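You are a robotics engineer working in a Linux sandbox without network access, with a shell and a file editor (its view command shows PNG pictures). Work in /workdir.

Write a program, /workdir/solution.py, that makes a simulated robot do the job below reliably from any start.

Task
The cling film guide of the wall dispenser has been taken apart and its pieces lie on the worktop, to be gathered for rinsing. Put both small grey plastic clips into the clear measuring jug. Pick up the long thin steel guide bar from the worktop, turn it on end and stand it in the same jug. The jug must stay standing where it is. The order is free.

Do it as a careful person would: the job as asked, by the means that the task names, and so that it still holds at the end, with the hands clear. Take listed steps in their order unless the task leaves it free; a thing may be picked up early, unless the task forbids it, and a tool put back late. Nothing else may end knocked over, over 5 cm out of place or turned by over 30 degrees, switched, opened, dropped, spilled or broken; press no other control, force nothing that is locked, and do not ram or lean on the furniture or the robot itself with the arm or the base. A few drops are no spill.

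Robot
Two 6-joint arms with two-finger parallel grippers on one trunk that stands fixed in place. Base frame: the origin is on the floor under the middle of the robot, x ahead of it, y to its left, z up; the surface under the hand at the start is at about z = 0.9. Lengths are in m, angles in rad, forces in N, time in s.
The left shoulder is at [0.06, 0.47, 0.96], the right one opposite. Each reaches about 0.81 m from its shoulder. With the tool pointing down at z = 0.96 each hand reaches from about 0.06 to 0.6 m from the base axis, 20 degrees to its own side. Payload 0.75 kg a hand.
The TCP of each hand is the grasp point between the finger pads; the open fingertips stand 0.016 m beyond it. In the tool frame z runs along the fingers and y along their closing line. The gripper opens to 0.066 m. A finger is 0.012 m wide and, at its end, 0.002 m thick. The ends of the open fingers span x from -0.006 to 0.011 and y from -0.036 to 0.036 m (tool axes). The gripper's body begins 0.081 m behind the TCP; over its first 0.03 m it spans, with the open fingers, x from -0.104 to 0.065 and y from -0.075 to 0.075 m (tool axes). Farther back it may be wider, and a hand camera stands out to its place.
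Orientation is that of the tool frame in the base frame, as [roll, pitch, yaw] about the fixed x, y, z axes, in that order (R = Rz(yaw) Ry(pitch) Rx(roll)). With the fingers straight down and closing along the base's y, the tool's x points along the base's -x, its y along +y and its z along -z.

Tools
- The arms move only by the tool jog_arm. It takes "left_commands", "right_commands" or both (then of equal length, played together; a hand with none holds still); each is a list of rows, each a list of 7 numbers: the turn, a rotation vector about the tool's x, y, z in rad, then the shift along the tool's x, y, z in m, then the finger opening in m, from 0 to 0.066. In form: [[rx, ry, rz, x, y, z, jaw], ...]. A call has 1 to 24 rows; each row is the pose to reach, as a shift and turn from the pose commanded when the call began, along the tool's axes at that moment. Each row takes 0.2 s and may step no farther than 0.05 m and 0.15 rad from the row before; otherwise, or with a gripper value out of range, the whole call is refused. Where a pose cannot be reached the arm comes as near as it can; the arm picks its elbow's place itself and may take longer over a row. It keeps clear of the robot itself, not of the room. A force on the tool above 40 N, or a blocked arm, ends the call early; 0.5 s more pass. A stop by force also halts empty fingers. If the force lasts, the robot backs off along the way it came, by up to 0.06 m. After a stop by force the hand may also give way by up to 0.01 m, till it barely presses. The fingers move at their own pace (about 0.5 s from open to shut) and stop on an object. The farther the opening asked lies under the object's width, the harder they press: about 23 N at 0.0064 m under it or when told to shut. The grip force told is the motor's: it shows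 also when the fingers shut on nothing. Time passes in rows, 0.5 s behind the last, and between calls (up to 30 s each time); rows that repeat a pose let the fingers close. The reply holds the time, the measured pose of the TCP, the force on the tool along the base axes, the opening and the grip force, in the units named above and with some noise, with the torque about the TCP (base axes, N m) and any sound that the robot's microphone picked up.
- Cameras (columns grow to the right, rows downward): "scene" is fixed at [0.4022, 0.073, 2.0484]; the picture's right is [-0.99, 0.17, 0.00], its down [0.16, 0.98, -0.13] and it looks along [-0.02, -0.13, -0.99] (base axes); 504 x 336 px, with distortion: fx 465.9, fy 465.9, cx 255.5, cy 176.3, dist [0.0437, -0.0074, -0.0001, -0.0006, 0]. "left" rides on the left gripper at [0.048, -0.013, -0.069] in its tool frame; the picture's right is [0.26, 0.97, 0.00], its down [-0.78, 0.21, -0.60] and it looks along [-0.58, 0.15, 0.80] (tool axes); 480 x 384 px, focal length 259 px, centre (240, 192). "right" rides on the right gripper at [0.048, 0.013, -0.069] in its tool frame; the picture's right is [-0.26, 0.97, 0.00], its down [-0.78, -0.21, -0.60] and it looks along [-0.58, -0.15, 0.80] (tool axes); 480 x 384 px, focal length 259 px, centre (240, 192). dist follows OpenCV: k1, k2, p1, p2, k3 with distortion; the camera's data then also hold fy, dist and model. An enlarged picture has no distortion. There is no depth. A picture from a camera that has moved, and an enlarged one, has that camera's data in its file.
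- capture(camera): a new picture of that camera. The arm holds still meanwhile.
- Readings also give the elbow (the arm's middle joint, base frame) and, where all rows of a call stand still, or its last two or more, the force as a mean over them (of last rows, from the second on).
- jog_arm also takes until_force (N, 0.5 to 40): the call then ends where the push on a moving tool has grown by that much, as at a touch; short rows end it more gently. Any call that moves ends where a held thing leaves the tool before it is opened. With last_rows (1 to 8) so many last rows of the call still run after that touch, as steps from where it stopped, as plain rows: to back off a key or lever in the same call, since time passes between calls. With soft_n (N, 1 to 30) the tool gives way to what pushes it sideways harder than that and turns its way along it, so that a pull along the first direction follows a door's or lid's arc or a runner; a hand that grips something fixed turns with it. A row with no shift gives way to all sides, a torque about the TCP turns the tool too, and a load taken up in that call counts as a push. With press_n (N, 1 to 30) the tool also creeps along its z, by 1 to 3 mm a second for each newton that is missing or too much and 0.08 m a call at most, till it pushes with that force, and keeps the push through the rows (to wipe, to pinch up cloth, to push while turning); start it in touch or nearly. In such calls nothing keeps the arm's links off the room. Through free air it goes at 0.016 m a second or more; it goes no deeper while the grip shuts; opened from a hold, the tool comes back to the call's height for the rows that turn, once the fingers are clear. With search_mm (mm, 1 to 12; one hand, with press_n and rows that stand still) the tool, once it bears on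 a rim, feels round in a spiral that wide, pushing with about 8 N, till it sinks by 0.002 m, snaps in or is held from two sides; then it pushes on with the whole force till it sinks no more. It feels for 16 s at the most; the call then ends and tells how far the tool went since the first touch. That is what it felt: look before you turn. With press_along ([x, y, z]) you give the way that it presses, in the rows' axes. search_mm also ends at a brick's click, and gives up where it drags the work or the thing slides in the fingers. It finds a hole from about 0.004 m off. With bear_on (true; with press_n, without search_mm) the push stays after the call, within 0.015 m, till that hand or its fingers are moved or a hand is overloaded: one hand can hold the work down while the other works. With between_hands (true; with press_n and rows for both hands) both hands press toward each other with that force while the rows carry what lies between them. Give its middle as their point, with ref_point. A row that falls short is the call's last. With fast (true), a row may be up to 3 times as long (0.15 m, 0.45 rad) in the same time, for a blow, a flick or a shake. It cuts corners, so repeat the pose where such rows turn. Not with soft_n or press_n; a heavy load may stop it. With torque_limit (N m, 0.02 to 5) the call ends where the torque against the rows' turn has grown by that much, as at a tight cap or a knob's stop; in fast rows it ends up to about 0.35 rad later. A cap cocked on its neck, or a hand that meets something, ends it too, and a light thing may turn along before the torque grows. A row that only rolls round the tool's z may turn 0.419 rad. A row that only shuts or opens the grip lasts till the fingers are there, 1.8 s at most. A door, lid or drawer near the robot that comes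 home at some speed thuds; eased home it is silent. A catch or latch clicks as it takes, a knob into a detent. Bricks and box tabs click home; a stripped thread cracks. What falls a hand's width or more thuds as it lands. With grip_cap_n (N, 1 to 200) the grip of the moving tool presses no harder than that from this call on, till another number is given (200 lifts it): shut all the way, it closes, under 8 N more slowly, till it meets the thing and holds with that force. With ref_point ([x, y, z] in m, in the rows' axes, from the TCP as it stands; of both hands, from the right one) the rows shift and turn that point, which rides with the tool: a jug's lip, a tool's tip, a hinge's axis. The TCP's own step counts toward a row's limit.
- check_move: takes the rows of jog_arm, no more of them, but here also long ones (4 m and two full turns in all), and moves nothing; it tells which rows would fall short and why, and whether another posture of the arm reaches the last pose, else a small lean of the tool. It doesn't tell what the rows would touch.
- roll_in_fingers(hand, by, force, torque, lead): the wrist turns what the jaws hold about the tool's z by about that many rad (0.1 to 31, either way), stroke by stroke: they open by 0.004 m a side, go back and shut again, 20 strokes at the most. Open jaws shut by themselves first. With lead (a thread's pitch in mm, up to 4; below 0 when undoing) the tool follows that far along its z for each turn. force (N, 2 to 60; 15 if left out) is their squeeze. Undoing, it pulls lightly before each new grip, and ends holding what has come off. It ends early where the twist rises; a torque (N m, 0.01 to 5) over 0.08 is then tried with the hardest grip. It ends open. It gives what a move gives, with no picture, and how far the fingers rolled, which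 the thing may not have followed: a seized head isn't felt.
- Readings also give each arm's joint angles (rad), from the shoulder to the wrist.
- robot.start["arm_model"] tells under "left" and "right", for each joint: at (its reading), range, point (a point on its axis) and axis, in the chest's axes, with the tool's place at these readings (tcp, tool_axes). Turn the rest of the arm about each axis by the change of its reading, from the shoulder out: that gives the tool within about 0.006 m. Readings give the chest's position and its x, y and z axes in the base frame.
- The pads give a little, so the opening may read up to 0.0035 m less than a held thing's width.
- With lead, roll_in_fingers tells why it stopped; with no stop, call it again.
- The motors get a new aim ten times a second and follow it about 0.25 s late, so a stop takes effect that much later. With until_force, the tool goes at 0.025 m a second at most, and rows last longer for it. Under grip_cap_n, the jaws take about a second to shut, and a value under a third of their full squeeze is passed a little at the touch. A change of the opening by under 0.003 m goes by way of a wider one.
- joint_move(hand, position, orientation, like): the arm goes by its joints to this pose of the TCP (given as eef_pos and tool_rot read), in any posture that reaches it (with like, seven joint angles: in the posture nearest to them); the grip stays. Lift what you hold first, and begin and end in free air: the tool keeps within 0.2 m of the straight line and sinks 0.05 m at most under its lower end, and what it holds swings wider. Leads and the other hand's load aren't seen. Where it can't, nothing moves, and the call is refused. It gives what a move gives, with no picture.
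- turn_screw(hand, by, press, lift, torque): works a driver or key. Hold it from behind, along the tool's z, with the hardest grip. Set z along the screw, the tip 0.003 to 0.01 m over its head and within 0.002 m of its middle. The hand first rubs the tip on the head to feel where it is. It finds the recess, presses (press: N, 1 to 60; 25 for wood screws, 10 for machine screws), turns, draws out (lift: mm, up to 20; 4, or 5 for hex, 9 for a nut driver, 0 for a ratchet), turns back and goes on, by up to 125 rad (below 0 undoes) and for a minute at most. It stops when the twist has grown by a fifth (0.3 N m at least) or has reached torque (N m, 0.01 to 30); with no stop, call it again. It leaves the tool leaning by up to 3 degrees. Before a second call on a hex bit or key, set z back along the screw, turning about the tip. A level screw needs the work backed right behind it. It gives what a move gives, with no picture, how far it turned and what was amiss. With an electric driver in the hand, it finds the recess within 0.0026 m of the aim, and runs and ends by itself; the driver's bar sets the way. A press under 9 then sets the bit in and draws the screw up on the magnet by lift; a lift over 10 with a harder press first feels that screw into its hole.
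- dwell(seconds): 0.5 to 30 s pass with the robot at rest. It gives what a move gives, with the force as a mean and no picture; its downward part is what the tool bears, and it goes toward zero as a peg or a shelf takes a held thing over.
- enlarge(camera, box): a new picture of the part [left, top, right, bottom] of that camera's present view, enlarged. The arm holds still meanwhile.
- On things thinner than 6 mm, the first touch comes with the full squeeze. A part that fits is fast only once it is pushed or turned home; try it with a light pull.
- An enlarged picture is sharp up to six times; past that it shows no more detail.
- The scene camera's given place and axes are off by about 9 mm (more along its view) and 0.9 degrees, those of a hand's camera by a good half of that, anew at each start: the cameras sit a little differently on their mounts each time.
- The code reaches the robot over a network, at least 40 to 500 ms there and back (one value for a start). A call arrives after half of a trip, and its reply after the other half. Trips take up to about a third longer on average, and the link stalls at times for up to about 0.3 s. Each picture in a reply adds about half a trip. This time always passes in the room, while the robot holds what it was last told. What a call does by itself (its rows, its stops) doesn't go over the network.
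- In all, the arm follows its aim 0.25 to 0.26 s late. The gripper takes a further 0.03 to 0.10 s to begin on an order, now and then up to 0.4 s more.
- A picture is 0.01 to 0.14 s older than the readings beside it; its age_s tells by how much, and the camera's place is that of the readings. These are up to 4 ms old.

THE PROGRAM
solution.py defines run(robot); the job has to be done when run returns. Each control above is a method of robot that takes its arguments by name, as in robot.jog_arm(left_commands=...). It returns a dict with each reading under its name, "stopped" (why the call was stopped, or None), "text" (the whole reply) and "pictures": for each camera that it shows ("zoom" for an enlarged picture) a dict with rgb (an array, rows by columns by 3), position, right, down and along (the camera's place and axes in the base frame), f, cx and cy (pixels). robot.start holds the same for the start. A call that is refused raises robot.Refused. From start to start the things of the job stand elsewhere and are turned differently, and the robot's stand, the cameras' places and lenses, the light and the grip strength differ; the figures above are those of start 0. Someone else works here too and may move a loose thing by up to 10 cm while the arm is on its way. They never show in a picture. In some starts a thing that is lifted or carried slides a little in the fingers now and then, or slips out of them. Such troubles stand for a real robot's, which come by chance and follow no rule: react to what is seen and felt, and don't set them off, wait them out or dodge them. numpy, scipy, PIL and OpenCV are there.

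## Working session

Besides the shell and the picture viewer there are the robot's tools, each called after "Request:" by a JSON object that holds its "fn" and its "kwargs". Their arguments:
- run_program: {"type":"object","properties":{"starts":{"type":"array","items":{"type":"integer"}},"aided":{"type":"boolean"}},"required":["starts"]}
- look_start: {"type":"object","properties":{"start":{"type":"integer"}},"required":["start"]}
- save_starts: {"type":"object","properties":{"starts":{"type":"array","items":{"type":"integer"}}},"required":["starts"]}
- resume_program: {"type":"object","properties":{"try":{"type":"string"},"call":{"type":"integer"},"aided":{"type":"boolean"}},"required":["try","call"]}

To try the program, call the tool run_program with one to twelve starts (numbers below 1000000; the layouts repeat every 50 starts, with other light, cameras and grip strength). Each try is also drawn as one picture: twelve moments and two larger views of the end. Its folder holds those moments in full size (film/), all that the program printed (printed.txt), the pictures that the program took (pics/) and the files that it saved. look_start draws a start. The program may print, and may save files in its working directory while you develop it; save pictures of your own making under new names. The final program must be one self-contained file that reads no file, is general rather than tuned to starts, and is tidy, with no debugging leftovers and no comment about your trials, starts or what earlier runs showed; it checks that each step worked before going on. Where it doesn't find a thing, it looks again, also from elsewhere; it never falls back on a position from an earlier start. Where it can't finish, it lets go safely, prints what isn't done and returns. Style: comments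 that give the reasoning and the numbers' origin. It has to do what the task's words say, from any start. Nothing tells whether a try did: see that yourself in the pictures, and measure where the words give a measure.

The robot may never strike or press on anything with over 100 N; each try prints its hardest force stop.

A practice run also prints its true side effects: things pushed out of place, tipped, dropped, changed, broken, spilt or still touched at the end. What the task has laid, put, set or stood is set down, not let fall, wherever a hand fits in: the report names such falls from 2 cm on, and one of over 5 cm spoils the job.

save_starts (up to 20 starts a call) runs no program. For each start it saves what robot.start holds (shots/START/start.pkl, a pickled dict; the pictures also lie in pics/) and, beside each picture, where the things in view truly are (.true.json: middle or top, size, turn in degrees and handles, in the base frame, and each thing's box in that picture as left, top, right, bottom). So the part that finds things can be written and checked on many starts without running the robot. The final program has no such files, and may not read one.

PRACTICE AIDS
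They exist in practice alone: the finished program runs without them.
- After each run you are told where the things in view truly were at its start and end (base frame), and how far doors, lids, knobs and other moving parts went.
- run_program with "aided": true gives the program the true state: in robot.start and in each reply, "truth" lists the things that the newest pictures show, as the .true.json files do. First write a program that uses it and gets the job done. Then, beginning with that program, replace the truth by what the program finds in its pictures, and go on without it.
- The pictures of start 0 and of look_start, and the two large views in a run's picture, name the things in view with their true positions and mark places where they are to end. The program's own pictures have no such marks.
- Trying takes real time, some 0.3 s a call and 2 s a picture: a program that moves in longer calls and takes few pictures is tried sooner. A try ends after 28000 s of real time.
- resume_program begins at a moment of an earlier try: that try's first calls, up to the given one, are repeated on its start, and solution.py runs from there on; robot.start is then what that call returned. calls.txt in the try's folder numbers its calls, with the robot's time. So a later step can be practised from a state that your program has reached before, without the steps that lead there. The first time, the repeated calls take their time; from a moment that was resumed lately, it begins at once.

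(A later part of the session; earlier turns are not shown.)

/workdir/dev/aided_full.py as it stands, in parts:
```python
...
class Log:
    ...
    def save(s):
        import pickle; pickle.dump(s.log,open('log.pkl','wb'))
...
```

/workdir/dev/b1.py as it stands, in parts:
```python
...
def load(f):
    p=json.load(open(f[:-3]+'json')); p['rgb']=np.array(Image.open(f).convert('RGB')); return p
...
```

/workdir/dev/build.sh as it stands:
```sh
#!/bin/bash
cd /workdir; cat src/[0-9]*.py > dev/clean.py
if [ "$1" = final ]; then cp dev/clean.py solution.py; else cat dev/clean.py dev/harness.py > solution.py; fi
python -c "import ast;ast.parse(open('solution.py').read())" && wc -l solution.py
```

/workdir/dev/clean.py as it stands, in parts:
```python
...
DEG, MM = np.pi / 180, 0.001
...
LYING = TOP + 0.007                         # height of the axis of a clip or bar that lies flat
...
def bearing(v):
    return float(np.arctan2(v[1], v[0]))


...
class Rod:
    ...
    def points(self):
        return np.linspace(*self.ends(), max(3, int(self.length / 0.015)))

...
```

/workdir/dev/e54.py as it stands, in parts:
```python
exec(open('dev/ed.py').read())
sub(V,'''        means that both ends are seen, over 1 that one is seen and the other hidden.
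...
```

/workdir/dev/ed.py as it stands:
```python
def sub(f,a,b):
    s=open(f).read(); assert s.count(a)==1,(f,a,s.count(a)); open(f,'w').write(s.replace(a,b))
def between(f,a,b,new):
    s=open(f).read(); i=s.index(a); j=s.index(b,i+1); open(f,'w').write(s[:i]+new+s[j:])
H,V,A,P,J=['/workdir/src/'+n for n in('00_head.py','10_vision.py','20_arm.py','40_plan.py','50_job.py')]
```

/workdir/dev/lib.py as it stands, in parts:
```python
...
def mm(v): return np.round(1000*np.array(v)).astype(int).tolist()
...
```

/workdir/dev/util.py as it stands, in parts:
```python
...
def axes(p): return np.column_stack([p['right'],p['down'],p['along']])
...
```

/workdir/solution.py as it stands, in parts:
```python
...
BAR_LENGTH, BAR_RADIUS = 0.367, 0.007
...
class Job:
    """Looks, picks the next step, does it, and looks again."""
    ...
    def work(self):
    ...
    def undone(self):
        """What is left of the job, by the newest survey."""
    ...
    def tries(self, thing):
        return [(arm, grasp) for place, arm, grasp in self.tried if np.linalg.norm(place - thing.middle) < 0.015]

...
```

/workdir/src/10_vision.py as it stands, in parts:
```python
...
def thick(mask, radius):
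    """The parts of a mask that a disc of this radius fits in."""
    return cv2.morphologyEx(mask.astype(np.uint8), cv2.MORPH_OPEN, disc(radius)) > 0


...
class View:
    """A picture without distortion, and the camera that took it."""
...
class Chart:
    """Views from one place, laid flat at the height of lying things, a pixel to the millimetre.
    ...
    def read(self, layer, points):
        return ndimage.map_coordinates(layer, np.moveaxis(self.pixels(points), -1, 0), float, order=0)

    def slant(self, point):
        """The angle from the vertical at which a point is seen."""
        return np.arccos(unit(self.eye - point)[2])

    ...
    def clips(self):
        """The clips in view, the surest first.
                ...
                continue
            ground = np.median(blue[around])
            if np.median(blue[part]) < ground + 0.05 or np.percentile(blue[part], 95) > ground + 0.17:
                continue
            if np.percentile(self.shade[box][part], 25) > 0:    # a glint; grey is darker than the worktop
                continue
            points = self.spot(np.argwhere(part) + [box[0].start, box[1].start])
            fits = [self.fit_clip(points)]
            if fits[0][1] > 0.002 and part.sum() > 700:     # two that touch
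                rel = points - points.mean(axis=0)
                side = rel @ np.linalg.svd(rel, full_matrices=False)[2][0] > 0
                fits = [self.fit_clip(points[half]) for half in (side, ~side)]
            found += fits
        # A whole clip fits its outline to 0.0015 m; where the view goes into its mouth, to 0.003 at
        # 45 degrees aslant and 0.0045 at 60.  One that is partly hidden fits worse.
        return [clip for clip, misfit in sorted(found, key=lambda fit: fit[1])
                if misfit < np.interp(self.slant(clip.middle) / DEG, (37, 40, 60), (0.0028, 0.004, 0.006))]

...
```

```bash
cd /workdir && cat runs/029_start1014/printed.txt; python - <<'E'
import pickle,numpy as np
R=pickle.load(open('/tmp/parts.pkl','rb'))
A=np.array([(a*np.cos(np.radians(s)),m,s,c) for f,d,a,m,s,why,c in R if d<0.035 and not why and a>300])
print(len(A),np.percentile(A[:,0],[0,5,50,95,99,100]).round(),np.sort(A[:,0])[-8:].round(),'contrast',np.percentile(A[:,3],[0,1,5,50]).round(3))
for f,d,a,m,s,why,c in R:
    if '1014' in f and d<0.05: print(f[-14:],round(d*1000),a,round(m,4),round(s),why,round(c,3))
E
diff <(sed -n '/def clips/,/def fit_clip/p' runs/029_start1014/solution.py) <(sed -n '/def clips/,/def fit_clip/p' solution.py)
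```

```text
setback: the thing under the right hand has been turned
setback: the thing under the right hand has been turned
done: both clips and the bar are in the jug
509 [ 171.  368.  491.  579.  662. 1091.] [ 649.  650.  663.  664.  695.  765.  888. 1091.] contrast [0.06  0.066 0.088 0.1  ]
/012_right.png 23 496 0.0012 18  0.091
/018_right.png 12 492 0.0014 29  0.093
/025_right.png 25 488 0.002 38  0.088
/070_right.png 19 526 0.0007 19  0.102
/073_right.png 11 533 0.0007 26  0.112
/077_right.png 10 526 0.001 28  0.111
/085_right.png 20 668 0.0019 35  0.095
/102_right.png 22 516 0.0007 19  0.102
/105_right.png 12 523 0.0009 26  0.112
/108_right.png 10 519 0.0011 28  0.108
/116_right.png 20 669 0.0022 35  0.096
/132_right.png 41 520 0.0008 14  0.109
/135_right.png 15 586 0.0007 30  0.116
/139_right.png 7 569 0.0007 26  0.114
/146_right.png 19 623 0.0007 35  0.115
2,3c2,7
<         """The clips in view, the surest first."""
<         parts, _ = ndimage.label(self.clip_mask())
---
>         """The clips in view, the surest first.
> 
>         Their grey plastic is 0.1 bluer than the worktop, the blue crockery far more so.
>         """
>         crockery = grown(thick((self.blue > 0.22) & ~self.black, 1), 6)
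>         parts, _ = ndimage.label(thick(self.seen & (self.blue > 0.045) & ~self.black & ~crockery, 2))
30,1250d33
<     def clips_in(self, jug):
<         """How many clips are in the jug; a patch well over one clip's area is two that touch.
< 
<         One on end may show only as a thin blue ring: that scores 0.03, the jug's floor 0.013.
<         """
<         mask = self.clip_mask() & grown(self.covered(jug.foot + circle(JUG_FOOT, 0.0)), 30)
<         parts, count = ndimage.label(mask)
<         patches = [self.spot(np.argwhere(parts == index + 1)) for index in range(count)]
<         areas = np.array([len(patch) for patch in patches if JUG_FOOT + 0.002 > np.linalg.norm(
<             level(cast(patch.mean(axis=0), self.eye, TOP + 0.012) - jug.foot))])
<         floor = self.covered(jug.foot + circle(JUG_FOOT, CLIP_LENGTH)) & ~grown(large(mask, 80), 7)
<         rings = ringed(self.blue * ~grown(large(mask, 80), 3), CLIP_RADIUS - 0.0007)
<         on_end = ndimage.label(grown(floor & (rings > 0.02), 4))[1]
<         return min(2, int((areas >= 80).sum() + (areas > 700).sum() + on_end))
< 
<     # ---- jug
< 
<     def jug(self):
<         """The jug, by the thin dark ring round its floor, or None.
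< 
<         The ring is 0.2 darker than its sides, the worktop's speckles far less; a whole ring
<         scores 0.1, and nothing else over 0.035.  Round fruit has an edge as well, but is coloured.
<         The camera's errors of height and lens change its size by up to 3 per cent.
<         """
<         line = np.minimum(cv2.morphologyEx(self.shade, cv2.MORPH_BLACKHAT, disc(3)), 0.15) * self.open
<         plain = cv2.blur(np.float32(np.hypot(self.blue, self.green) > 0.25), (61, 61)) < 0.2
<         score = np.max([ringed(line, JUG_RING * size) for size in np.linspace(0.95, 1.05, 6)], axis=0) * plain
<         best = np.unravel_index(score.argmax(), score.shape)
<         shown = self.read(self.open, self.spot(best) + circle(JUG_RING, 0.0)).mean()
<         if score[best] < max(0.035, 0.05 * shown):
<             return None
<         foot = level(cast(self.spot(best), self.eye, TOP + JUG_FLOOR / 2)) + TOP * UP
<         return Jug(foot, self.handles(foot))
< 
<     def behind_jug(self, foot):
<         return self.covered(foot + np.vstack([circle(JUG_FOOT, 0.0), circle(JUG_RIM, JUG_HEIGHT)]))
< 
<     def handles(self, foot):
<         """The directions in which the handle may point: its clear plastic is 0.012 greener than
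<         what lies beside it.  Where it would be hidden, the picture speaks neither for nor against.
<         """
<         plain = self.open & ~grown(self.behind_jug(foot), 4) & (np.abs(self.green) < 0.03)
<         line = np.vstack([np.linspace(a, b, 12) for a, b in zip(HANDLE, HANDLE[1:])])
<         angles = np.arange(0, 360, 6) * DEG
<         points = np.array([[foot + line @ turn(2, angle + side * DEG).T for side in (0, -20, 20)]
<                            for angle in angles])
<         shown, green = self.read(plain, points) > 0.99, self.read(blur(self.green, 2), points)
<         beside = (green * shown)[:, 1:].sum(axis=1) / np.maximum(1, shown[:, 1:].sum(axis=1))
<         votes = (np.clip(green[:, 0] - beside, 0, 0.01) - 0.004) * shown[:, 0]
<         score = votes.sum(axis=1)
<         return angles[score > score.max() - 0.025]
< 
<     # ---- bar
< 
<     def streaks(self):
<         """The direction of the streaks at each pixel, as a complex number at twice their angle.
< 
<         Steel mirrors the room as streaks along its length.  With the angle doubled, both sides
<         of a streak add up, while the worktop's speckles cancel.
<         """
<         slope = (cv2.Sobel(self.shade, -1, 0, 1) + 1j * cv2.Sobel(self.shade, -1, 1, 0)) / 8
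<         size = np.abs(slope) + 1e-9
<         return -np.minimum(size / 0.05, 1) * (slope / size) ** 2 * self.open
< 
<     def band(self, yaws, length, ends, step, allowed):
<         """The best place for a streaky band as wide as the bar: its score, middle and yaw.
< 
<         Streaks beside the band (the foil roll, the drawers' handles) count against it, and with
<         `ends` also those that run on past it (the worktop's edge).  `step` is the search's grid
<         in pixels, `allowed` a mask for the middle.
<         """
<         streaks = self.streaks()
<         cosine, sine = shrunk(streaks.real, step), shrunk(streaks.imag, step)
<         half = int((length / 2 + 0.045) / MM / step)
<         x, y = np.mgrid[-half:half + 1, -half:half + 1] * MM * step
<         allowed = shrunk(allowed, step) > 0.5
<         best = -1.0, None, None
<         for yaw in yaws:
<             along, across = np.abs(x * np.cos(yaw) + y * np.sin(yaw)), np.abs(y * np.cos(yaw) - x * np.sin(yaw))
<             strip = np.clip((0.011 - across) / 0.006, 0, 1)
<             inside, past = strip * (along < length / 2), strip * (np.abs(along - length / 2 - 0.022) < 0.02)
<             beside = (np.abs(across - 0.023) < 0.007) & (along < length / 2)
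<             kernel = (inside - ends * past) / inside.sum() - 1.5 * beside / beside.sum()
<             score = cv2.filter2D(cosine * np.cos(2 * yaw) + sine * np.sin(2 * yaw), -1, kernel,
<                                  borderType=cv2.BORDER_CONSTANT) * allowed
<             at = np.unravel_index(score.argmax(), score.shape)
<             if score[at] > best[0]:
<                 best = score[at], self.spot((np.array(at) + 0.5) * step - 0.5), yaw
<         return best
< 
<     def bar(self):
<         """The bar, if it lies in view and within the arms' reach; then it scores 0.4 or more.
< 
<         A stretch of the worktop's edge may come near that, but has no two ends of its own.
<         """
<         allowed, found = np.zeros(self.seen.shape, bool), []
<         allowed[:int((0.75 - self.corner[0]) / MM)] = True
<         while len(found) < 3 and not (found and sum(self.bar_ends(found[-1])) == 2):
<             score, middle, yaw = self.band(np.arange(0, 180, 1.5) * DEG, BAR_LENGTH, 2.0, 2, allowed)
<             if score < 0.3:
<                 break
<             found.append(bar_at(middle, yaw))
<             allowed &= ~grown(self.covered(found[-1].points()), 20)
<         return max(found, key=lambda bar: sum(self.bar_ends(bar)), default=None)
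< 
<     def bar_ends(self, bar):
<         """For each end of a lying bar that is in view, whether the streaks do stop there.
< 
<         At a true end they drop by 0.45 or more; 0.03 m off it, by 0.15 at most.
<         """
<         along = (self.streaks() * np.exp(-2j * bearing(bar.axis))).real
<         patch = np.array([bar.axis * a + np.cross(UP, bar.axis) * b for a, b in
<                           product(np.arange(-10, 11) * MM, np.arange(-8, 9) * MM)])
<         stops = []
<         for way in (-bar.axis, bar.axis):
<             inside, past = (bar.middle + way * (BAR_LENGTH / 2 + out) + patch for out in (-0.016, 0.016))
<             if self.read(self.open, np.vstack([inside, past])).mean() > 0.9:
<                 stops.append(self.read(along, inside).mean() - max(0, self.read(along, past).mean()) > 0.25)
<         return stops
< 
<     def bar_near(self, bar, point):
<         """The bar as a hand sees it: a stretch near `point` tells its side and yaw, or None."""
<         x, y = np.ogrid[:self.seen.shape[0], :self.seen.shape[1]]
<         row, column = self.pixels(point)
<         yaws = bearing(bar.axis) + np.arange(-18, 19) * DEG
<         score, middle, yaw = self.band(yaws, 0.14, 0.0, 1, np.hypot(x - row, y - column) < 55)
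<         if score < 0.25:
<             return None
<         axis = heading(yaw)
<         return bar_at(middle + axis * ((point - middle) @ axis + (bar.middle - point) @ bar.axis), yaw)
< 
<     def changed(self, earlier, near):
<         """How surely (0 to 1) each pixel near a point shows a thing that the earlier chart lacks.
< 
<         Upright, the bar mirrors the worktop and hardly stands out.  But the worktop's speckles
<         cancel between two pictures, down to the camera's grain, except where it hides them: there
<         three times as much is left, and more.  Only fine detail counts, as shadows are soft.
<         """
<         both = self.open & earlier.open
<         step = self.shade - earlier.shade
<         fine = blur(np.abs(step - blur(step, 2.5)), 1.7) + 1e-4
<         grain = np.percentile(fine[self.covered(near + circle(0.08, 0.0))], 30)
<         return np.where(both, np.clip(np.log2(fine / grain / 1.8), 0, 1), 0.5)
< 
<     def bare(self, jug):
<         """Distance of each pixel from anything but bare worktop."""
<         busy = ~self.open | (np.abs(blur(self.shade, 1.5)) > 0.15) | self.covered(jug.foot + circle(JUG_FOOT, 0.0))
<         return ndimage.distance_transform_edt(~busy) * MM
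< 
<     def held_foot(self, bar, jug, earlier):
<         """Where the foot of the held bar is, taking its height as expected; None if unseen.
< 
<         It is sought as the round end of a band of changed pixels that comes from the hand.  Only
<         bare worktop has a vote: where there is contrast, the arm's shadow makes changes too.
<         """
<         foot = bar.ends()[0]
<         at = self.pixels(foot)
<         radius = BAR_RADIUS / MM * (self.eye[2] - LYING) / (self.eye[2] - foot[2])
<         toward = self.pixels(bar.middle) - at
<         bare = earlier.bare(jug)
<         vote = (2 * self.changed(earlier, foot) - 1) * (bare > 0.004)
<         grid = np.moveaxis(np.mgrid[-50:51, -50:51], 0, -1).astype(float)
<         x, y = np.ogrid[:vote.shape[0], :vote.shape[1]]
<         off = np.hypot(x - at[0], y - at[1])
<         best = 0.0, None
<         for angle in bearing(toward) + np.linspace(-1, 1, 13) * np.arctan2(50, np.linalg.norm(toward)):
<             way = heading(angle)[:2]
<             out = off_segment(grid, np.zeros(2), 40 * way) - radius - 2
<             inside, around = out < 0, (out > 3) & (out < 12) & (grid @ way < 20)
<             score = cv2.filter2D(vote.astype(np.float32), -1, inside / inside.sum() - around / around.sum())
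<             score = (score / 2 - 0.1 * (off / 70) ** 2) * (off < 80)
<             if score.max() > best[0]:
<                 best = score.max(), np.unravel_index(score.argmax(), score.shape)
<         if best[0] < 0.6 or bare[best[1]] < 0.016:          # the bar may run on unseen from there
<             return None
<         return cast(self.spot(best[1]), self.eye, foot[2])
< 
<     def leaning_bar(self, jug, earlier):
<         """The bar if it stands in the jug, its foot at one wall and its side on the rim opposite."""
<         changed, best = blur(self.changed(earlier, jug.foot), 2), (0.0, None)
<         for azimuth, lean, aside in product(np.arange(0, 360, 3) * DEG, (27, 32, 37), (-0.012, 0, 0.012)):
<             bar = bar_in(jug, azimuth, lean * DEG, aside)
<             points = bar.points()[4:]       # the foot is dimmed by the jug
<             shown = self.read(self.open, points)
<             spacing = np.linalg.norm(np.diff(self.pixels(points), axis=0), axis=1).mean() * MM
<             score = ((self.read(changed, points) - 0.6) * shown).sum() * spacing
<             if score > best[0]:
<                 best = score, bar
<         # Even leaning toward the camera, it shows over 0.08 m; that scores 0.03.
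<         return best[1] if best[0] > 0.02 else None
< 
<     # ---- everything else
< 
<     def clutter(self):
<         """A function for the distance of points from the crockery and food, which are coloured."""
<         coloured = large(self.open & (np.hypot(self.blue, self.green) > 0.25), 200)
<         away = ndimage.distance_transform_edt(~coloured) * MM
< 
<         def gap(points):
<             at = self.pixels(points * [1, 1, 0] + (CLUTTER - 0.02) * UP).astype(int)
<             rows, columns = np.clip(at, 0, np.array(away.shape) - 1).T
<             return np.hypot(away[rows, columns], np.maximum(0, points[:, 2] - CLUTTER))
<         return gap
< 
< 
< class Overhead:
<     """The scene camera.  Enlarged three times, it has about a pixel to the millimetre."""
< 
<     def __init__(self, robot):
<         self.robot = robot
<         self.size = np.array(robot.start["pictures"]["scene"]["rgb"].shape[1::-1])
<         self.shift = np.zeros(3)            # brings what it sees to where the hands find it
< 
<     def view(self, low, high):
<         box = [int(round(v)) for v in (*low, *high)]
<         view = View(self.robot.enlarge(camera="scene", box=box)["pictures"]["zoom"])
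<         view.eye += self.shift
<         return view
< 
<     def chart(self, points=None):
<         """The worktop: the whole picture, and those ninths of it enlarged that hold the points."""
<         if points is None:
<             points = np.array(list(product(*(np.linspace(a, b, 12)[1:-1] for a, b in zip(*AREA)), [TOP])))
<         views = [self.view((0, 0), self.size)]
<         at = np.clip(views[0].pixels(points), 0, self.size)
<         for corner in product((0.0, 0.32, 0.64), repeat=2):
<             low, high = self.size * corner, self.size * np.add(corner, 0.36)
<             if np.all((at >= low) & (at <= high), axis=1).any():
<                 views.append(self.view(low, high))
<         return Chart(views, *AREA)
< 
< # ---------------------------------------------------------------- the arms
< 
< # The tool's axes with all wrist joints at zero, in the forearm's axes (x along the forearm).
< FLANGE = np.array([[0.0, 0.0, 1.0], [0.0, 1.0, 0.0], [-1.0, 0.0, 0.0]])
< MOVING = [0, 1, 3, 4, 5, 6]                 # the third of the seven listed joints is fixed
< 
< 
< @lru_cache(maxsize=None)
< def hand_points(jaw):
<     """Points on the fingers, the gripper's body and its camera, in the tool frame.
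< 
<     The fingers are wedges that widen from their ends to 0.06 m by 0.035 m; the body is a cross
< truncated lines 274-952 >
... chart = self.overhead.chart(np.vstack([ring, *also]))
<         seen = chart.jug()
<         if seen is None:
<             if self.jug_in_view and chart.read(chart.open, ring).mean() > 0.6:  # else it is hidden
<                 raise Setback("the jug is no longer where it stood")
<             return False, chart
<         if np.linalg.norm(seen.foot - jug.foot) < 0.006:
<             return False, chart
<         self.room.jug = seen
<         return True, chart
< 
<     # ---- choosing
< 
<     def step(self):
<         """Do the next thing; False if there is nothing more that can be done."""
<         if self.room.jug is None:
<             return False
<         if min(self.in_jug, self.dropped_in) < 2:
<             if self.in_jug < 2 and not self.wanted_clips() and self.searches < 2:
<                 self.search(self.wanted_clips)
<             if self.fetch_clip():
<                 return True
<         if self.room.standing is None:
<             if self.bar is None:
<                 self.search(lambda: self.bar is not None)
<             return self.bar is not None and len(self.tries(self.bar)) < self.TRIES and self.fetch_bar()
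<         return False
< 
<     def tries(self, thing):
<         return [(arm, grasp) for place, arm, grasp in self.tried if np.linalg.norm(place - thing.middle) < 0.015]
< 
<     def reluctance(self, thing, arm, grasp):
<         """Extra cost for what has been tried on a thing at this place before: try another way."""
<         return sum(1 + (a is arm) * (3 + 2 * (abs(np.sin(g.yaw - grasp.yaw)) < 0.5)) for a, g in self.tries(thing))
< 
<     def wanted_clips(self):
<         """The clips worth a try, the surest first; one that has failed twice may be no clip at all."""
<         hopeful = [clip for clip in self.clips if len(self.tries(clip)) < self.TRIES]
<         return sorted(hopeful, key=lambda clip: len(self.tries(clip)) // 2)
< 
<     def fetch_clip(self):
<         """Bring a clip to the jug, or to the other arm if that gets much lower into the jug."""
<         def ways(clip):
<             for arm, cost in releases.items():
<                 for grasp in clip_grasps(arm, clip, self.room):
<                     yield grasp.cost + cost - min(releases.values()), arm, grasp
< 
<         plans = {arm: clip_release(arm, self.room) for arm in self.arms}
<         releases = {arm: cost_of(plan) for arm, plan in plans.items() if plan}
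<         clips, lacking = self.wanted_clips(), 2 - min(self.in_jug, self.dropped_in)
<         return any(self.fetch(some, clip_grasps, ways, self.put_in_jug, 4)
<                    for some in (clips[:lacking], clips[lacking:]) if releases)
< 
<     def fetch_bar(self):
<         """Stand the bar in the jug; if no grasp does that well, first lay it where one does."""
<         def ways(bar):
<             for arm in self.arms:
<                 for grasp in bar_grasps(arm, bar, self.room)[:12]:
<                     pose = grasp.pose(bar)
<                     plan = bar_stand(arm, upright(bar.in_tool(pose)), self.room, arm.solve(pose))
<                     if plan:
<                         yield grasp.cost + plan[0], arm, grasp
< 
<         return self.fetch([self.bar], bar_grasps, ways, self.stand_in_jug, 9)
< 
<     def fetch(self, things, grasps_of, ways, finish, detour):
<         """Take one of the things and `finish` with it, or lay it down nearer to the jug's arm.
< 
<         `ways` lists the cost, arm and grasp of each way straight to the jug; `detour` is the cost
<         of handling a thing twice.  Returns False if there is no way at all.
<         """
<         def onward(laid):
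<             return min(map(cost_of, ways(laid)), default=np.inf)
< 
<         room, best = self.room, (np.inf, None)
<         for thing in things:
<             for cost, arm, grasp in ways(thing):
<                 best = min(best, (cost + self.reluctance(thing, arm, grasp), thing, arm, grasp, None), key=cost_of)
<         toward = min((arm.shoulder for arm in self.arms), key=lambda place: np.linalg.norm(place - room.jug.foot))
<         for thing, arm in product(things, self.arms):
<             # Seeking a place takes long, so only grasps that may still pay are given one.
<             grasps = [grasp for grasp in grasps_of(arm, thing, room) if grasp.cost + detour + 0.5 < best[0]]
<             cost, grasp, place = relay(arm, grasps, thing, room, toward, onward)
<             if place is not None:
<                 cost += detour + self.reluctance(thing, arm, grasp)
<                 best = min(best, (cost, thing, arm, grasp, place), key=cost_of)
<         if best[0] == np.inf:
<             return False
<         _, thing, arm, grasp, place = best
<         self.take(arm, grasp, thing)
<         if place is None:
<             finish(arm)
<         else:
<             self.lay_down(arm, place)
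<         self.tried.pop()
<         return True
< 
<     # ---- handling
< 
<     def take(self, arm, grasp, thing):
<         """Pick a thing up.  It is looked at from afar, from close by and with the fingers down,
<         since it may be moved at any time, and the arm's own errors change on the way."""
<         self.tried.append((thing.middle, arm, grasp))
<         arm.grasp, arm.jaw, known = grasp, JAW_OPEN, thing  # wide open, the fingers hide least
<         arm.swing(route(arm, arm.solve(grasp.way_in(thing)[0]), self.room))
<         # Once aligned, the cameras differ by under 0.05 m: what lies farther off has been moved.
<         thing = self.sight(arm, thing, 0.05 if self.aligned and len(self.tries(known)) < 2 else 0.085)
<         self.align(thing, known, False)
<         arm.jaw = grasp.jaw
<         for _ in range(4):
<             way = grasp.way_in(thing)
<             if arm.solve_all(way, 0.004) is None:
<                 raise Setback("the thing lies just out of the %s arm's reach" % arm.name)
<             arm.settle(way[1])
<             thing = self.sight(arm, thing, 0.03)
<             self.align(thing, known, True)
<             if not self.lined_up(arm, thing, 0.5):
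<                 continue
<             arm.touch_down(grasp.pose(thing)[0][2] - 0.015)
<             thing = self.sight(arm, thing, 0.03)
<             if self.lined_up(arm, thing, 0.7):
<                 break
<             arm.line(shifted(arm.pose, 0.02 * UP))
<         else:
<             raise Setback("the %s hand could not line up with the thing" % arm.name)
<         if thing.length == BAR_LENGTH:
<             self.check_bar_ends(known)
<         arm.line(shifted(arm.pose, 0.0015 * UP))            # the tips are not to scrape
<         arm.grip(0.0)
<         if arm.width < 0.005:
<             raise Setback("the %s hand closed on nothing" % arm.name)
<         arm.load, arm.source = thing.in_tool(grasp.pose(thing)), thing
<         self.room.lying.remove(known)
<         self.room.front = min(self.room.front, thing.middle[0])
<         self.bar_lifted |= known is self.bar
<         arm.settle(grasp.way_in(thing)[0], 0.01, 0.5)
< 
<     @staticmethod
<     def lined_up(arm, thing, part):
<         """Whether the thing is between the pads, using at most this part of the room that it has."""
<         goal, (place, axes) = arm.grasp.pose(thing), arm.pose
<         off = level(goal[0] - place) @ axes
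<         wide, long = 2 * thing.radius, min(thing.length, 0.07)
<         if abs(np.sin(arm.grasp.yaw)) > 0.5:
<             wide, long = long, wide
<         askew = (8 if thing.length == BAR_LENGTH else 12) * DEG
<         return (abs(off[1]) < part * (arm.jaw - wide) / 2 and np.hypot(off[0], off[2]) < part * long / 2
<                 and np.linalg.norm(turn_between(axes, goal[1])) < askew)
< 
<     def check_bar_ends(self, bar):
<         """The hand's camera can't tell if the bar was pushed along its own line; the scene camera can."""
<         if not all(self.overhead.chart(np.array(bar.ends())).bar_ends(bar)) and len(self.tries(bar)) < 2:
<             raise Setback("the bar has been moved")
< 
<     def lay_down(self, arm, place):
<         """Lower the load until it bears on the worktop, and only then let go."""
<         way = arm.grasp.way_in(place)
<         arm.swing(route(arm, arm.solve(way[0], 0.0), self.room), 0.8)
<         arm.settle(shifted(way[2], 0.018 * UP), 0.004, 0.6)
<         if not arm.touch_down(way[2][0][2] - 0.02):
<             raise Setback("the %s hand did not feel the worktop" % arm.name)
<         arm.load = None
<         arm.grip(arm.grasp.jaw)
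<         arm.settle(way[0], 0.01, 0.6)
< 
<     def put_in_jug(self, arm):
<         """Let the clip go in the jug's mouth, as low as the fingers get."""
<         self.jug_moved()
<         for _ in range(3):
<             plan = clip_release(arm, self.room)
<             if plan is None:
<                 break
<             _, over, release = plan
<             arm.swing(route(arm, arm.solve(over), self.room))
<             arm.settle(over, 0.004)
<             if self.jug_moved()[0]:
<                 continue
<             arm.settle(release, 0.003, 0.4)
<             if self.jug_moved()[0]:
<                 arm.line(over, 0.6)
<                 continue
<             arm.load = None
<             arm.grip(arm.width + 0.012)
<             self.dropped_in += 1
<             arm.settle(over, 0.008, 0.6)
<             return
<         raise Setback("the %s hand can't bring the clip to the jug" % arm.name)
< 
<     def stand_in_jug(self, arm):
<         """Turn the bar on end over the jug, lower it until it bears on the floor, and let go."""
<         room, arm.load = self.room, upright(arm.load)
<         self.jug_moved()
<         for _ in range(3):
<             plan = bar_stand(arm, arm.load, room, arm.joints)
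<             if plan is None:
<                 break
<             _, stance = plan
<             way = self.aim_bar(arm, stance)
<             if way is None:
<                 continue
<             arm.settle(way[0], 0.004, 0.6)
<             if self.jug_moved()[0]:
<                 continue
<             arm.line(way[1], 0.6)
<             arm.settle(way[2], 0.004, 0.5)
<             arm.settle(shifted(way[3], 0.025 * UP), 0.004, 0.4)
<             # The bar's foot may be some 0.02 m higher than reckoned, or come to rest on a clip.
<             if not arm.touch_down(way[3][0][2] - 0.035):
<                 raise Setback("the bar did not meet the jug's floor")
<             room.standing, arm.load = bar_in(room.jug, stance[0]), None
<             arm.grip(0.018)                 # it first slides to its rest between the fingers
<             arm.grip(0.045)
<             arm.line(backed_off(arm, arm.pose), 0.3)
<             return
<         raise Setback("the %s hand can't bring the bar to the jug" % arm.name)
< 
<     def aim_bar(self, arm, stance):
<         """Show the bar's foot to the scene camera; returns the way down, or None if the jug moved.
< 
<         A few degrees of error in the wrist, or a slip in the fingers, put the foot centimetres
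<         off.  So it is looked at, with the same camera that saw the jug, and the bar in the hand is
<         from then on reckoned as it was seen.  If the foot is not found, the bar is laid down and
<         taken afresh; the second time it goes in by the arm's readings alone.
<         """
<         room, failed, seen = self.room, [], False
<         for _ in range(4):
<             pose = showing_pose(arm, bar_way(room.jug, arm.load, *stance)[0], room, self.before_bar, failed)
<             if arm.solve(pose) is None:
<                 return None
<             if np.linalg.norm(turn_between(arm.pose[1], pose[1])) > 20 * DEG:
<                 arm.swing(route(arm, arm.solve(pose), room), 0.8)
<             arm.settle(pose, 0.006, 0.6)
<             bar = arm.load.carried(arm.pose)
<             moved, chart = self.jug_moved([bar.ends()[0] + circle(0.08, 0.0)])
<             if moved:
<                 return None
<             foot = chart.held_foot(bar, room.jug, self.before_bar)
<             if foot is None:
<                 failed.append(pose)
<                 continue
<             # Two thirds of the error are put down to a turn about the grip, one to a shift.
<             off, seen = foot - bar.ends()[0], True
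<             axis = unit(placed(PAD, arm.pose) + off / 3 - foot)
<             arm.load = Rod(foot + axis * BAR_LENGTH / 2, axis, BAR_LENGTH, BAR_RADIUS).in_tool(arm.pose)
<             if np.linalg.norm(off) < 0.012:
<                 break
<         if not seen and not self.foot_missed:
<             self.foot_missed = True
<             raise Setback("the bar's foot is not where it should be")
<         way = bar_way(room.jug, arm.load, *stance)
<         return None if arm.solve_all(way, 0.004) is None else way
< 
<     def go_home(self, arm):
<         if not arm.at_home:
<             arm.swing(route(arm, arm.home, self.room))
<         if arm.load is None and arm.jaw != JAW_OPEN:
<             arm.grip(JAW_OPEN)
< 
<     def recover(self):
<         """After a setback: lay down what a hand holds, back out and take the arms out of the way."""
<         for arm in self.arms:
<             for move in (self.back_out, self.unload, self.go_home):
<                 try:
<                     move(arm)
<                 except (Setback, self.robot.Refused) as trouble:
<                     print("setback:", trouble)
< 
<     def back_out(self, arm):
<         """Draw an empty hand back from whatever it is near; lift a load over the jug and the clutter."""
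<         if arm.at_home:
<             return
<         if arm.load is None:
<             if arm.jaw < 0.025:
<                 arm.grip(0.03)
<             if arm.pose[0][2] < CLUTTER or self.room.gap(placed(hand_points(arm.jaw), arm.pose)) < 0.03 \
<                     or arm.grasp and arm.grasp.offset:
<                 arm.line(backed_off(arm, arm.pose), 0.4)
<             return
<         points = arm.load.carried(arm.pose).points()
<         over_jug = np.linalg.norm((points - self.room.jug.foot)[:, :2], axis=1).min() < JUG_RIM
<         rise = (RIM + 0.04 if over_jug else CLUTTER + 0.02) - points[:, 2].min()
<         if rise > 0:
<             arm.line(shifted(arm.pose, rise * UP), 0.5)
< 
<     def unload(self, arm):
<         """Lay down what the hand holds: between the arms, where both get at it, or else where it lay."""
<         if arm.load is not None:
<             places = free_places(arm.load, self.room, self.room.front, UP * TOP)
<             self.lay_down(arm, next(reachable(arm, arm.grasp, arm.load, self.room, places), arm.source))
< 
< 
< def run(robot):
<     job = Job(robot)
<     try:
<         job.work()
<     except (Setback, robot.Refused) as trouble:
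<         print("setback:", trouble)
<         job.recover()
<     left = job.undone()
<     print("not done: " + "; ".join(left) if left else "done: both clips and the bar are in the jug")
```

```bash
cd /workdir && python - <<'E'
exec(open('dev/ed.py').read())
sub(V,"""            if fits[0][1] > 0.002 and part.sum() > 700:     # two that touch
""","""            # A slanting view stretches the outline; without that, 700 pixels are two clips that touch.
            if fits[0][1] > 0.002 and part.sum() * np.cos(self.slant(points.mean(axis=0))) > 700:
""")
E
cat > dev/c4.py <<'E'
exec(open('dev/b1.py').read().split("def ends")[0])
tiles=[]
for d,n in [('029_start1014',k) for k in (73,77,85,108,116)]+[('038_start1066',97)]:
    v=View(load(f'runs/{d}/pics/{n:03d}_right.png')); ray=v.axes@np.linalg.inv(v.lens)@[240,130,1]; near=v.eye+ray*(LYING-v.eye[2])/ray[2]
    ch=Chart([v],near-0.14,near+0.14)
    print(n,[(mm(c.middle)[:2],round(bearing(c.axis)/DEG),round(c.axis[2]),round(ch.slant(c.middle)/DEG)) for c in ch.clips()])
    m=thick(ch.seen & (ch.blue > 0.045) & ~ch.black, 2)
    g=(170+ch.shade*120).clip(0,255); im=np.dstack([g,g,g]); im[~ch.seen]=0
    b=np.dstack([(128+ch.blue*900).clip(0,255)]*3); b[m,0]=0
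    tiles.append(cv2.resize(np.vstack([im[90:190,90:190],b[90:190,90:190]]).astype('u1'),None,fx=2,fy=2))
Image.fromarray(np.hstack(tiles)).save('dev/m.png')
E
python dev/c4.py
```

```text
73 [([235, -241], 114, 0, 26)]
77 [([236, -240], 114, 0, 28)]
85 [([237, -240], 129, 0, 35)]
108 [([236, -239], 114, 0, 28)]
116 [([237, -240], 129, 0, 35)]
97 [([475, -103], 96, 0, 66)]
```

View /workdir/dev/m.png

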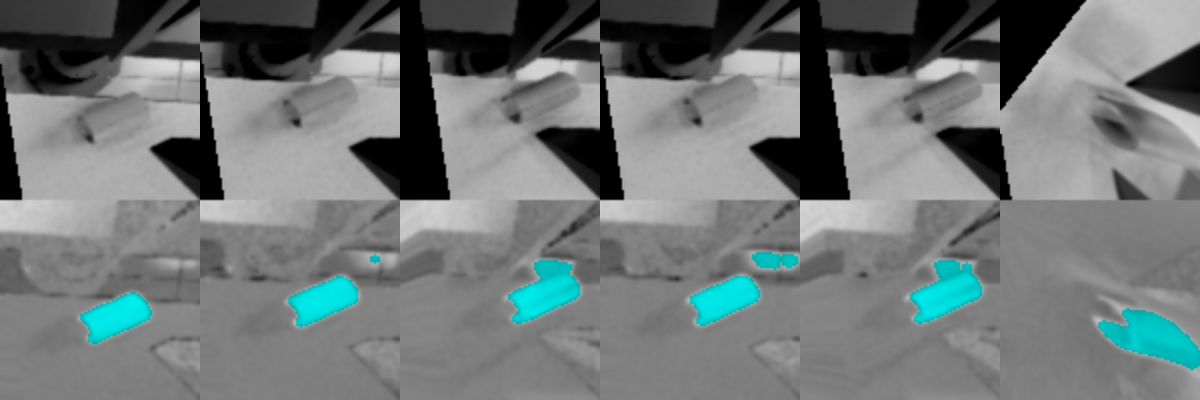

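```bash
cd /workdir && python - <<'E'
exec(open('dev/ed.py').read())
sub(J,"""        askew = (8 if thing.length == BAR_LENGTH else 12) * DEG
""","""        askew = (8 if thing.length == BAR_LENGTH else 25 * part) * DEG     # the pads turn a clip straight
""")
sub(J,"""        return sum(1 + (a is arm) * (3 + 2 * (abs(np.sin(g.yaw - grasp.yaw)) < 0.5)) for a, g in self.tries(thing))
""","""        return sum(1 + (used is arm) * (3 + 2 * (abs(np.sin(old.yaw - grasp.yaw)) < 0.5) + (old.pitch == grasp.pitch))
                   for used, old in self.tries(thing))
""")
E
dev/build.sh final; awk 'length>118' solution.py; diff solution.py dev/final_v4.py
```

```text
1615 solution.py
330,331c330
<             # A slanting view stretches the outline; without that, 700 pixels are two clips that touch.
<             if fits[0][1] > 0.002 and part.sum() * np.cos(self.slant(points.mean(axis=0))) > 700:
---
>             if fits[0][1] > 0.002 and part.sum() > 700:     # two that touch
1345,1346c1344
<         return sum(1 + (used is arm) * (3 + 2 * (abs(np.sin(old.yaw - grasp.yaw)) < 0.5) + (old.pitch == grasp.pitch))
<                    for used, old in self.tries(thing))
---
>         return sum(1 + (a is arm) * (3 + 2 * (abs(np.sin(g.yaw - grasp.yaw)) < 0.5)) for a, g in self.tries(thing))
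1461c1459
<         askew = (8 if thing.length == BAR_LENGTH else 25 * part) * DEG     # the pads turn a clip straight
---
>         askew = (8 if thing.length == BAR_LENGTH else 12) * DEG
```

Request:
{"fn": "run_program", "kwargs": {"starts": [1066,1014]}}

```text
start 1066: the program ran to its end; ended at 197 s after 173 calls; force stops 0; side effects: none; picture: runs/039_start1066/film.png
truly, at the start (base frame, m): film clip middle [0.26, -0.039, 0.907], turned 76.0 degrees; measuring jug middle [0.535, -0.058, 0.972], turned 111.0 degrees; film clip middle [0.424, -0.16, 0.907], turned 127.0 degrees; guide bar middle [0.347, -0.12, 0.907], turned -91.0 degrees; lid middle [0.59, 0.45, 0.959], turned -84.0 degrees; food box middle [0.59, 0.45, 0.93], turned -84.0 degrees; film clip's sprung half middle [0.432, -0.154, 0.908], turned to -6.0 degrees (shut -6.0, open 28.0); film clip's sprung half middle [0.269, -0.041, 0.908], turned to -6.0 degrees (shut -6.0, open 28.0); bread roll middle [0.59, 0.27, 0.923]
truly, at the end (base frame, m): measuring jug middle [0.534, -0.059, 0.972], turned 110.0 degrees; guide bar middle [0.485, -0.092, 1.059], turned -163.0 degrees; lid middle [0.59, 0.45, 0.959], turned -84.0 degrees; food box middle [0.59, 0.45, 0.93], turned -84.0 degrees; cherry tomato middle [0.594, -0.341, 0.922], turned -10.0 degrees; cherry tomato middle [0.61, -0.369, 0.922], turned -90.0 degrees; cereal bowl middle [0.61, -0.35, 0.934], turned -90.0 degrees; tomato middle [0.63, -0.56, 0.931], turned -90.0 degrees; bread roll middle [0.59, 0.27, 0.923]; side plate middle [0.62, -0.57, 0.91], turned -70.0 degrees; cherry tomato middle [0.626, -0.341, 0.922], turned -50.0 degrees
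truly, parts that move: film clip's sprung half turns from -6 (shut) to 28 (open) degrees: -6 at the start, -6 to -6 on the way, -6 at the end; film clip's sprung half turns from -6 (shut) to 28 (open) degrees: -6 at the start, -6 to -6 on the way, -6 at the end; film clip's sprung half turns from -6 (shut) to 28 (open) degrees: -6 at the start, -6 to -6 on the way, -6 at the end; top right kitchen unit drawer slides from 0 (shut) to 575 (open) mm: 0 at the start, 0 to 0 on the way, 0 at the end; second right kitchen unit drawer slides from 0 (shut) to 575 (open) mm: 0 at the start, 0 to 0 on the way, 0 at the end; film clip's sprung half turns from -6 (shut) to 28 (open) degrees: -6.1 at the start, -6.1 to -6.1 on the way, -6.1 at the end; film clip's sprung half turns from -6 (shut) to 28 (open) degrees: -6.1 at the start, -6.1 to -6.1 on the way, -6.1 at the end; film clip's sprung half turns from -6 (shut) to 28 (open) degrees: -6.1 at the start, -6.1 to -6.1 on the way, -6.1 at the end
done: both clips and the bar are in the jug

start 1014: the program ran to its end; ended at 195 s after 171 calls; force stops 0; side effects: none; picture: runs/039_start1014/film.png
truly, at the start (base frame, m): film clip middle [0.268, -0.03, 0.907], turned -151.0 degrees; measuring jug middle [0.546, -0.057, 0.972], turned -153.0 degrees; film clip middle [0.242, -0.232, 0.907], turned -62.0 degrees; guide bar middle [0.317, -0.113, 0.907], turned 93.0 degrees; lid middle [0.59, 0.45, 0.959], turned -84.0 degrees; film clip's sprung half middle [0.233, -0.236, 0.908], turned to -6.0 degrees (shut -6.0, open 28.0); food box middle [0.59, 0.45, 0.93], turned -84.0 degrees; cherry tomato middle [0.594, -0.341, 0.922], turned -10.0 degrees; cherry tomato middle [0.61, -0.368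, 0.922], turned -90.0 degrees; cereal bowl middle [0.61, -0.35, 0.934], turned -90.0 degrees; tomato middle [0.63, -0.56, 0.931], turned -90.0 degrees; side plate middle [0.62, -0.57, 0.91], turned -70.0 degrees; bread roll middle [0.59, 0.27, 0.923]; cherry tomato middle [0.626, -0.341, 0.922], turned -50.0 degrees; top left kitchen unit drawer middle [0.521, 0.445, 0.777], slid to 0.0 (shut 0.0, open 0.575)
truly, at the end (base frame, m): measuring jug middle [0.546, -0.056, 0.972], turned -153.0 degrees; guide bar middle [0.525, -0.095, 1.058], turned 51.0 degrees; lid middle [0.59, 0.45, 0.959], turned -84.0 degrees; food box middle [0.59, 0.45, 0.93], turned -84.0 degrees; cherry tomato middle [0.594, -0.341, 0.922], turned -10.0 degrees; cherry tomato middle [0.61, -0.368, 0.922], turned -90.0 degrees; cereal bowl middle [0.61, -0.35, 0.934], turned -90.0 degrees; tomato middle [0.63, -0.56, 0.931], turned -90.0 degrees; bread roll middle [0.59, 0.27, 0.923]; side plate middle [0.62, -0.57, 0.91], turned -70.0 degrees; cherry tomato middle [0.626, -0.341, 0.922], turned -50.0 degrees; top left kitchen unit drawer middle [0.521, 0.445, 0.777], slid to 0.0 (shut 0.0, open 0.575)
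truly, parts that move: film clip's sprung half turns from -6 (shut) to 28 (open) degrees: -6 at the start, -6.1 to -6 on the way, -6 at the end; top left kitchen unit drawer slides from 0 (shut) to 575 (open) mm: 0 at the start, 0 to 0 on the way, 0 at the end; film clip's sprung half turns from -6 (shut) to 28 (open) degrees: -6 at the start, -6 to -6 on the way, -6 at the end; film clip's sprung half turns from -6 (shut) to 28 (open) degrees: -6 at the start, -6 to -6 on the way, -6 at the end; top right kitchen unit drawer slides from 0 (shut) to 575 (open) mm: 0 at the start, 0 to 0 on the way, 0 at the end; second right kitchen unit drawer slides from 0 (shut) to 575 (open) mm: 0 at the start, 0 to 0 on the way, 0 at the end; film clip's sprung half turns from -6 (shut) to 28 (open) degrees: -6.1 at the start, -6.1 to -6.1 on the way, -6.1 at the end; film clip's sprung half turns from -6 (shut) to 28 (open) degrees: -6.1 at the start, -6.1 to -6.1 on the way, -6.1 at the end
done: both clips and the bar are in the jug
```

```bash
cd /workdir && cp solution.py dev/final_v5.py; wc -l dev/harness.py; head -40 dev/harness.py; sed -n 64,70p runs/038_start1066/calls.txt; ls -la shots | head -5; ls shots | wc -l
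```

```text
95 dev/harness.py


# ================= development harness =================
import pickle, traceback, time as _time
def clip_at(middle, yaw): return Rod(middle, heading(yaw), CLIP_LENGTH, CLIP_RADIUS)
class Log:
    def __init__(s,robot):
        s.r=robot; s.start=robot.start; s.Refused=robot.Refused; s.log=[('start',{},s.strip(robot.start),'')]; s.tag=''; s.truth=list(robot.start.get('truth') or [])
    def strip(s,r):
        d=dict(r); d['pictures']={c:{k:v for k,v in p.items() if k!='rgb'} for c,p in r.get('pictures',{}).items()}; return d
    def __getattr__(s,n):
        f=getattr(s.r,n)
        def g(**k):
            r=f(**k); s.log.append((n,k,s.strip(r),s.tag))
            if r.get('pictures') and (n=='capture' or k['box'][:2]==[0,0] and k['box'][2]>400): s.truth=r.get('truth') or []
            for arm in getattr(globals().get('JOB'),'arms',[]):
                if n=='jog_arm' and arm.name+'_commands' in k:
                    old=arm.reply; arm.reply=r; e=np.linalg.norm(arm.forward(arm.joints)[0][0]-arm.pose[0]); arm.reply=old
                    if e>0.008: note('  MODEL off',_mm(e))
            if r['stopped']: note('  STOP',r['stopped'])
            for l in r['text'].split('\n'):
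                if 'heard' in l or 'out of reach' in l: note('  !',l[:100])
            return r
        return g
NOTES=[]; STATE=[]; LOG=None
def note(*a): NOTES.append('%3d '%len(LOG.log)+' '.join(str(x) for x in a))
def _mm(v): return np.round(1000*np.array(v)).astype(int).tolist()
def _parse(T):
    jug=bar=None; clips=[]
    for o in T:
        y=np.radians(o.get('yaw',0)); c=np.array(o['centre']); t=np.radians(o.get('tilt') or 0)
        if o['name']=='measuring jug': jug=Jug(c-0.0137*heading(y),[y])
        if o['name']=='guide bar': bar=Rod(c,heading(y)*abs(np.cos(t))+UP*abs(np.sin(t)),BAR_LENGTH,BAR_RADIUS)
        if o['name']=='film clip': clips.append(clip_at(c+0.0038*heading(y-np.pi/2),y))
    return jug,bar,clips
def _wrap(cls,name,after=None,tag=True,before=None):
    f=getattr(cls,name)
    def g(self,*a,**k):
        old=LOG.tag; n0=len(LOG.log)
        if tag: LOG.tag=name
64 71.6 s capture
65 74.8 s jog_arm
66 79.9 s jog_arm
67 81.4 s jog_arm
68 81.5 s enlarge
69 81.7 s enlarge
70 82.0 s enlarge
total 168
drwxr-xr-x 42 agent agent 4096 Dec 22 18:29 .
drwxr-xr-x  8 agent agent 4096 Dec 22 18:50 ..
drwxr-xr-x  3 agent agent 4096 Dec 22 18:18 0
drwxr-xr-x  3 agent agent 4096 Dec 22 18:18 1
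40
```

```bash
cd /workdir && python - <<'E'
import pickle,json,numpy as np
s=pickle.load(open('shots/16/start.pkl','rb'))
m=json.dumps(s['arm_model'],default=lambda a:np.array(a).tolist())
open('solution.py','w').write(open('dev/final_v5.py').read()+f'''

def run(robot):
    class R:
        def __getattr__(s,n): return getattr(robot,n)
    r=R(); st=dict(robot.start); st['arm_model']={m}
    st['pictures']={{c: robot.capture(camera=c)['pictures'][c] for c in ('scene','left','right')}}
    r.start=st
    job=Job(r); job.in_jug=job.dropped_in=1; job.work(); print(job.undone(), [np.round(p[:2],3).tolist() for p in job.jug_places])
''')
E
```

```text
(no output)
```

Request:
{"fn": "resume_program", "kwargs": {"try": "038_start1066", "call": 67}}

```text
start 1066: the program crashed; ended at 81 s after 0 calls; force stops 0; side effects: none; picture: runs/040_start1066/film.png
truly, at the start (base frame, m): film clip middle [0.26, -0.039, 0.907], turned 76.0 degrees; measuring jug middle [0.535, -0.058, 0.972], turned 111.0 degrees; film clip middle [0.424, -0.16, 0.907], turned 127.0 degrees; guide bar middle [0.347, -0.12, 0.907], turned -91.0 degrees; lid middle [0.59, 0.45, 0.959], turned -84.0 degrees; food box middle [0.59, 0.45, 0.93], turned -84.0 degrees; film clip's sprung half middle [0.432, -0.154, 0.908], turned to -6.0 degrees (shut -6.0, open 28.0); film clip's sprung half middle [0.269, -0.041, 0.908], turned to -6.0 degrees (shut -6.0, open 28.0); bread roll middle [0.59, 0.27, 0.923]
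truly, at the end (base frame, m): film clip middle [0.511, -0.07, 0.915], turned 155.0 degrees; measuring jug middle [0.535, -0.058, 0.972], turned 111.0 degrees; film clip middle [0.465, -0.099, 0.907], turned 69.0 degrees; guide bar middle [0.347, -0.12, 0.907], turned -91.0 degrees; lid middle [0.59, 0.45, 0.959], turned -84.0 degrees; food box middle [0.59, 0.45, 0.93], turned -84.0 degrees; cherry tomato middle [0.594, -0.341, 0.922], turned -10.0 degrees; cherry tomato middle [0.61, -0.369, 0.922], turned -90.0 degrees; cereal bowl middle [0.61, -0.35, 0.934], turned -90.0 degrees; tomato middle [0.63, -0.56, 0.931], turned -90.0 degrees; side plate middle [0.62, -0.57, 0.91], turned -70.0 degrees; bread roll middle [0.59, 0.27, 0.923]; cherry tomato middle [0.626, -0.341, 0.922], turned -50.0 degrees
truly, parts that move: film clip's sprung half turns from -6 (shut) to 28 (open) degrees: -6 at the start, -6 to -6 on the way, -6 at the end; film clip's sprung half turns from -6 (shut) to 28 (open) degrees: -6 at the start, -6 to -6 on the way, -6 at the end; film clip's sprung half turns from -6 (shut) to 28 (open) degrees: -6 at the start, -6 to -6 on the way, -6 at the end; top right kitchen unit drawer slides from 0 (shut) to 575 (open) mm: 0 at the start, 0 to 0 on the way, 0 at the end; second right kitchen unit drawer slides from 0 (shut) to 575 (open) mm: 0 at the start, 0 to 0 on the way, 0 at the end; film clip's sprung half turns from -6 (shut) to 28 (open) degrees: -6.1 at the start, -6.1 to -6.1 on the way, -6.1 at the end; film clip's sprung half turns from -6 (shut) to 28 (open) degrees: -6.1 at the start, -6.1 to -6.1 on the way, -6.1 at the end; film clip's sprung half turns from -6 (shut) to 28 (open) degrees: -6.1 at the start, -6.1 to -6.1 on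 the way, -6.1 at the end
l last):
  File "<frozen runpy>", line 203, in _run_module_as_main
  File "<frozen runpy>", line 88, in _run_code
  File "solution.py", line 1621, in run
    r=R(); st=dict(robot.start); st['arm_model']={"left": {"at": [-0.00087, -0.33685, 0.0, 1.58528, 0.0007, 1.89979, -0.00017], "range": [[-3.05433, 3.05433], [-1.81514, 1.22173], [0.0, 0.0], [0.03491, 3.10669], [-3.05433, 3.05433], [-1.8326, 2.19911], [-3.05433, 3.05433]], "point": [[0.06, 0.47, -0.048], [0.06, 0.47, 0.0], [0.06, 0.47, 0.0], [0.0171, 0.47, 0.3028], [0.2068, 0.4701, 0.3662], [0.3016, 0.4702, 0.3979], [0.3009, 0.4701, 0.2931]], "axis": [[0.0, 0.0, -1.0], [-0.0009, 1.0, 0.0], [0.0, 0.0, 0.0], [-0.0009, 1.0, 0.0], [-0.9485, -0.0009, -0.3169], [-0.0007, 1.0, -0.0007], [0.0066, 0.0007, 1.0]], "slides": [false, false, false, false, false, false, false], "tcp": [0.3003, 0.4701, 0.1981], "tool_axes": [[-1.0, -0.0012, 0.0058], [-0.0012, 1.0, -0.0007], [-0.0058, -0.0007, -1.0]]}, "right": {"at": [0.00017, -0.33528, 0.0, 1.58493, 0.00105, 1.90031, -0.00349], "range": [[-3.05433, 3.05433], [-1.81514, 1.22173], [0.0, 0.0], [0.03491, 3.10669], [-3.05433, 3.05433], [-1.8326, 2.19911], [-3.05433, 3.05433]], "point": [[0.06, -0.47, -0.0481], [0.06, -0.47, 0.0], [0.06, -0.47, 0.0], [0.0175, -0.47, 0.3029], [0.2073, -0.47, 0.366], [0.3022, -0.47, 0.3976], [0.3013, -0.4698, 0.2929]], "axis": [[0.0, 0.0, 1.0], [-0.0002, 1.0, 0.0], [0.0, 0.0, 0.0], [-0.0002, 1.0, 0.0], [0.9489, 0.0002, 0.3157], [-0.0005, 1.0, 0.001], [-0.0083, 0.001, -1.0]], "slides": [false, false, false, false, false, false, false], "tcp": [0.3006, -0.4698, 0.1979], "tool_axes": [[-1.0, -0.0032, 0.0075], [-0.0032, 1.0, 0.001], [-0.0076, 0.001, -1.0]]}}
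                                                                                                                                                                                                                                                                                                                                                                                                                                                                                                                                                                                                                                               ^^^^^
NameError: name 'false' is not defined. Did you mean: 'False'?
```

```bash
cd /workdir && dev/build.sh final && cmp solution.py dev/final_v5.py && echo restored; ls runs | tail -2
```

```text
1615 solution.py
restored
039_start1066
040_start1066
```

```bash
cd /workdir && sed 's/\bfalse\b/False/g' runs/040_start1066/solution.py > solution.py && cp solution.py dev/resume_shim.py && diff <(head -1615 solution.py) dev/final_v5.py && echo same
```

```text
same
```

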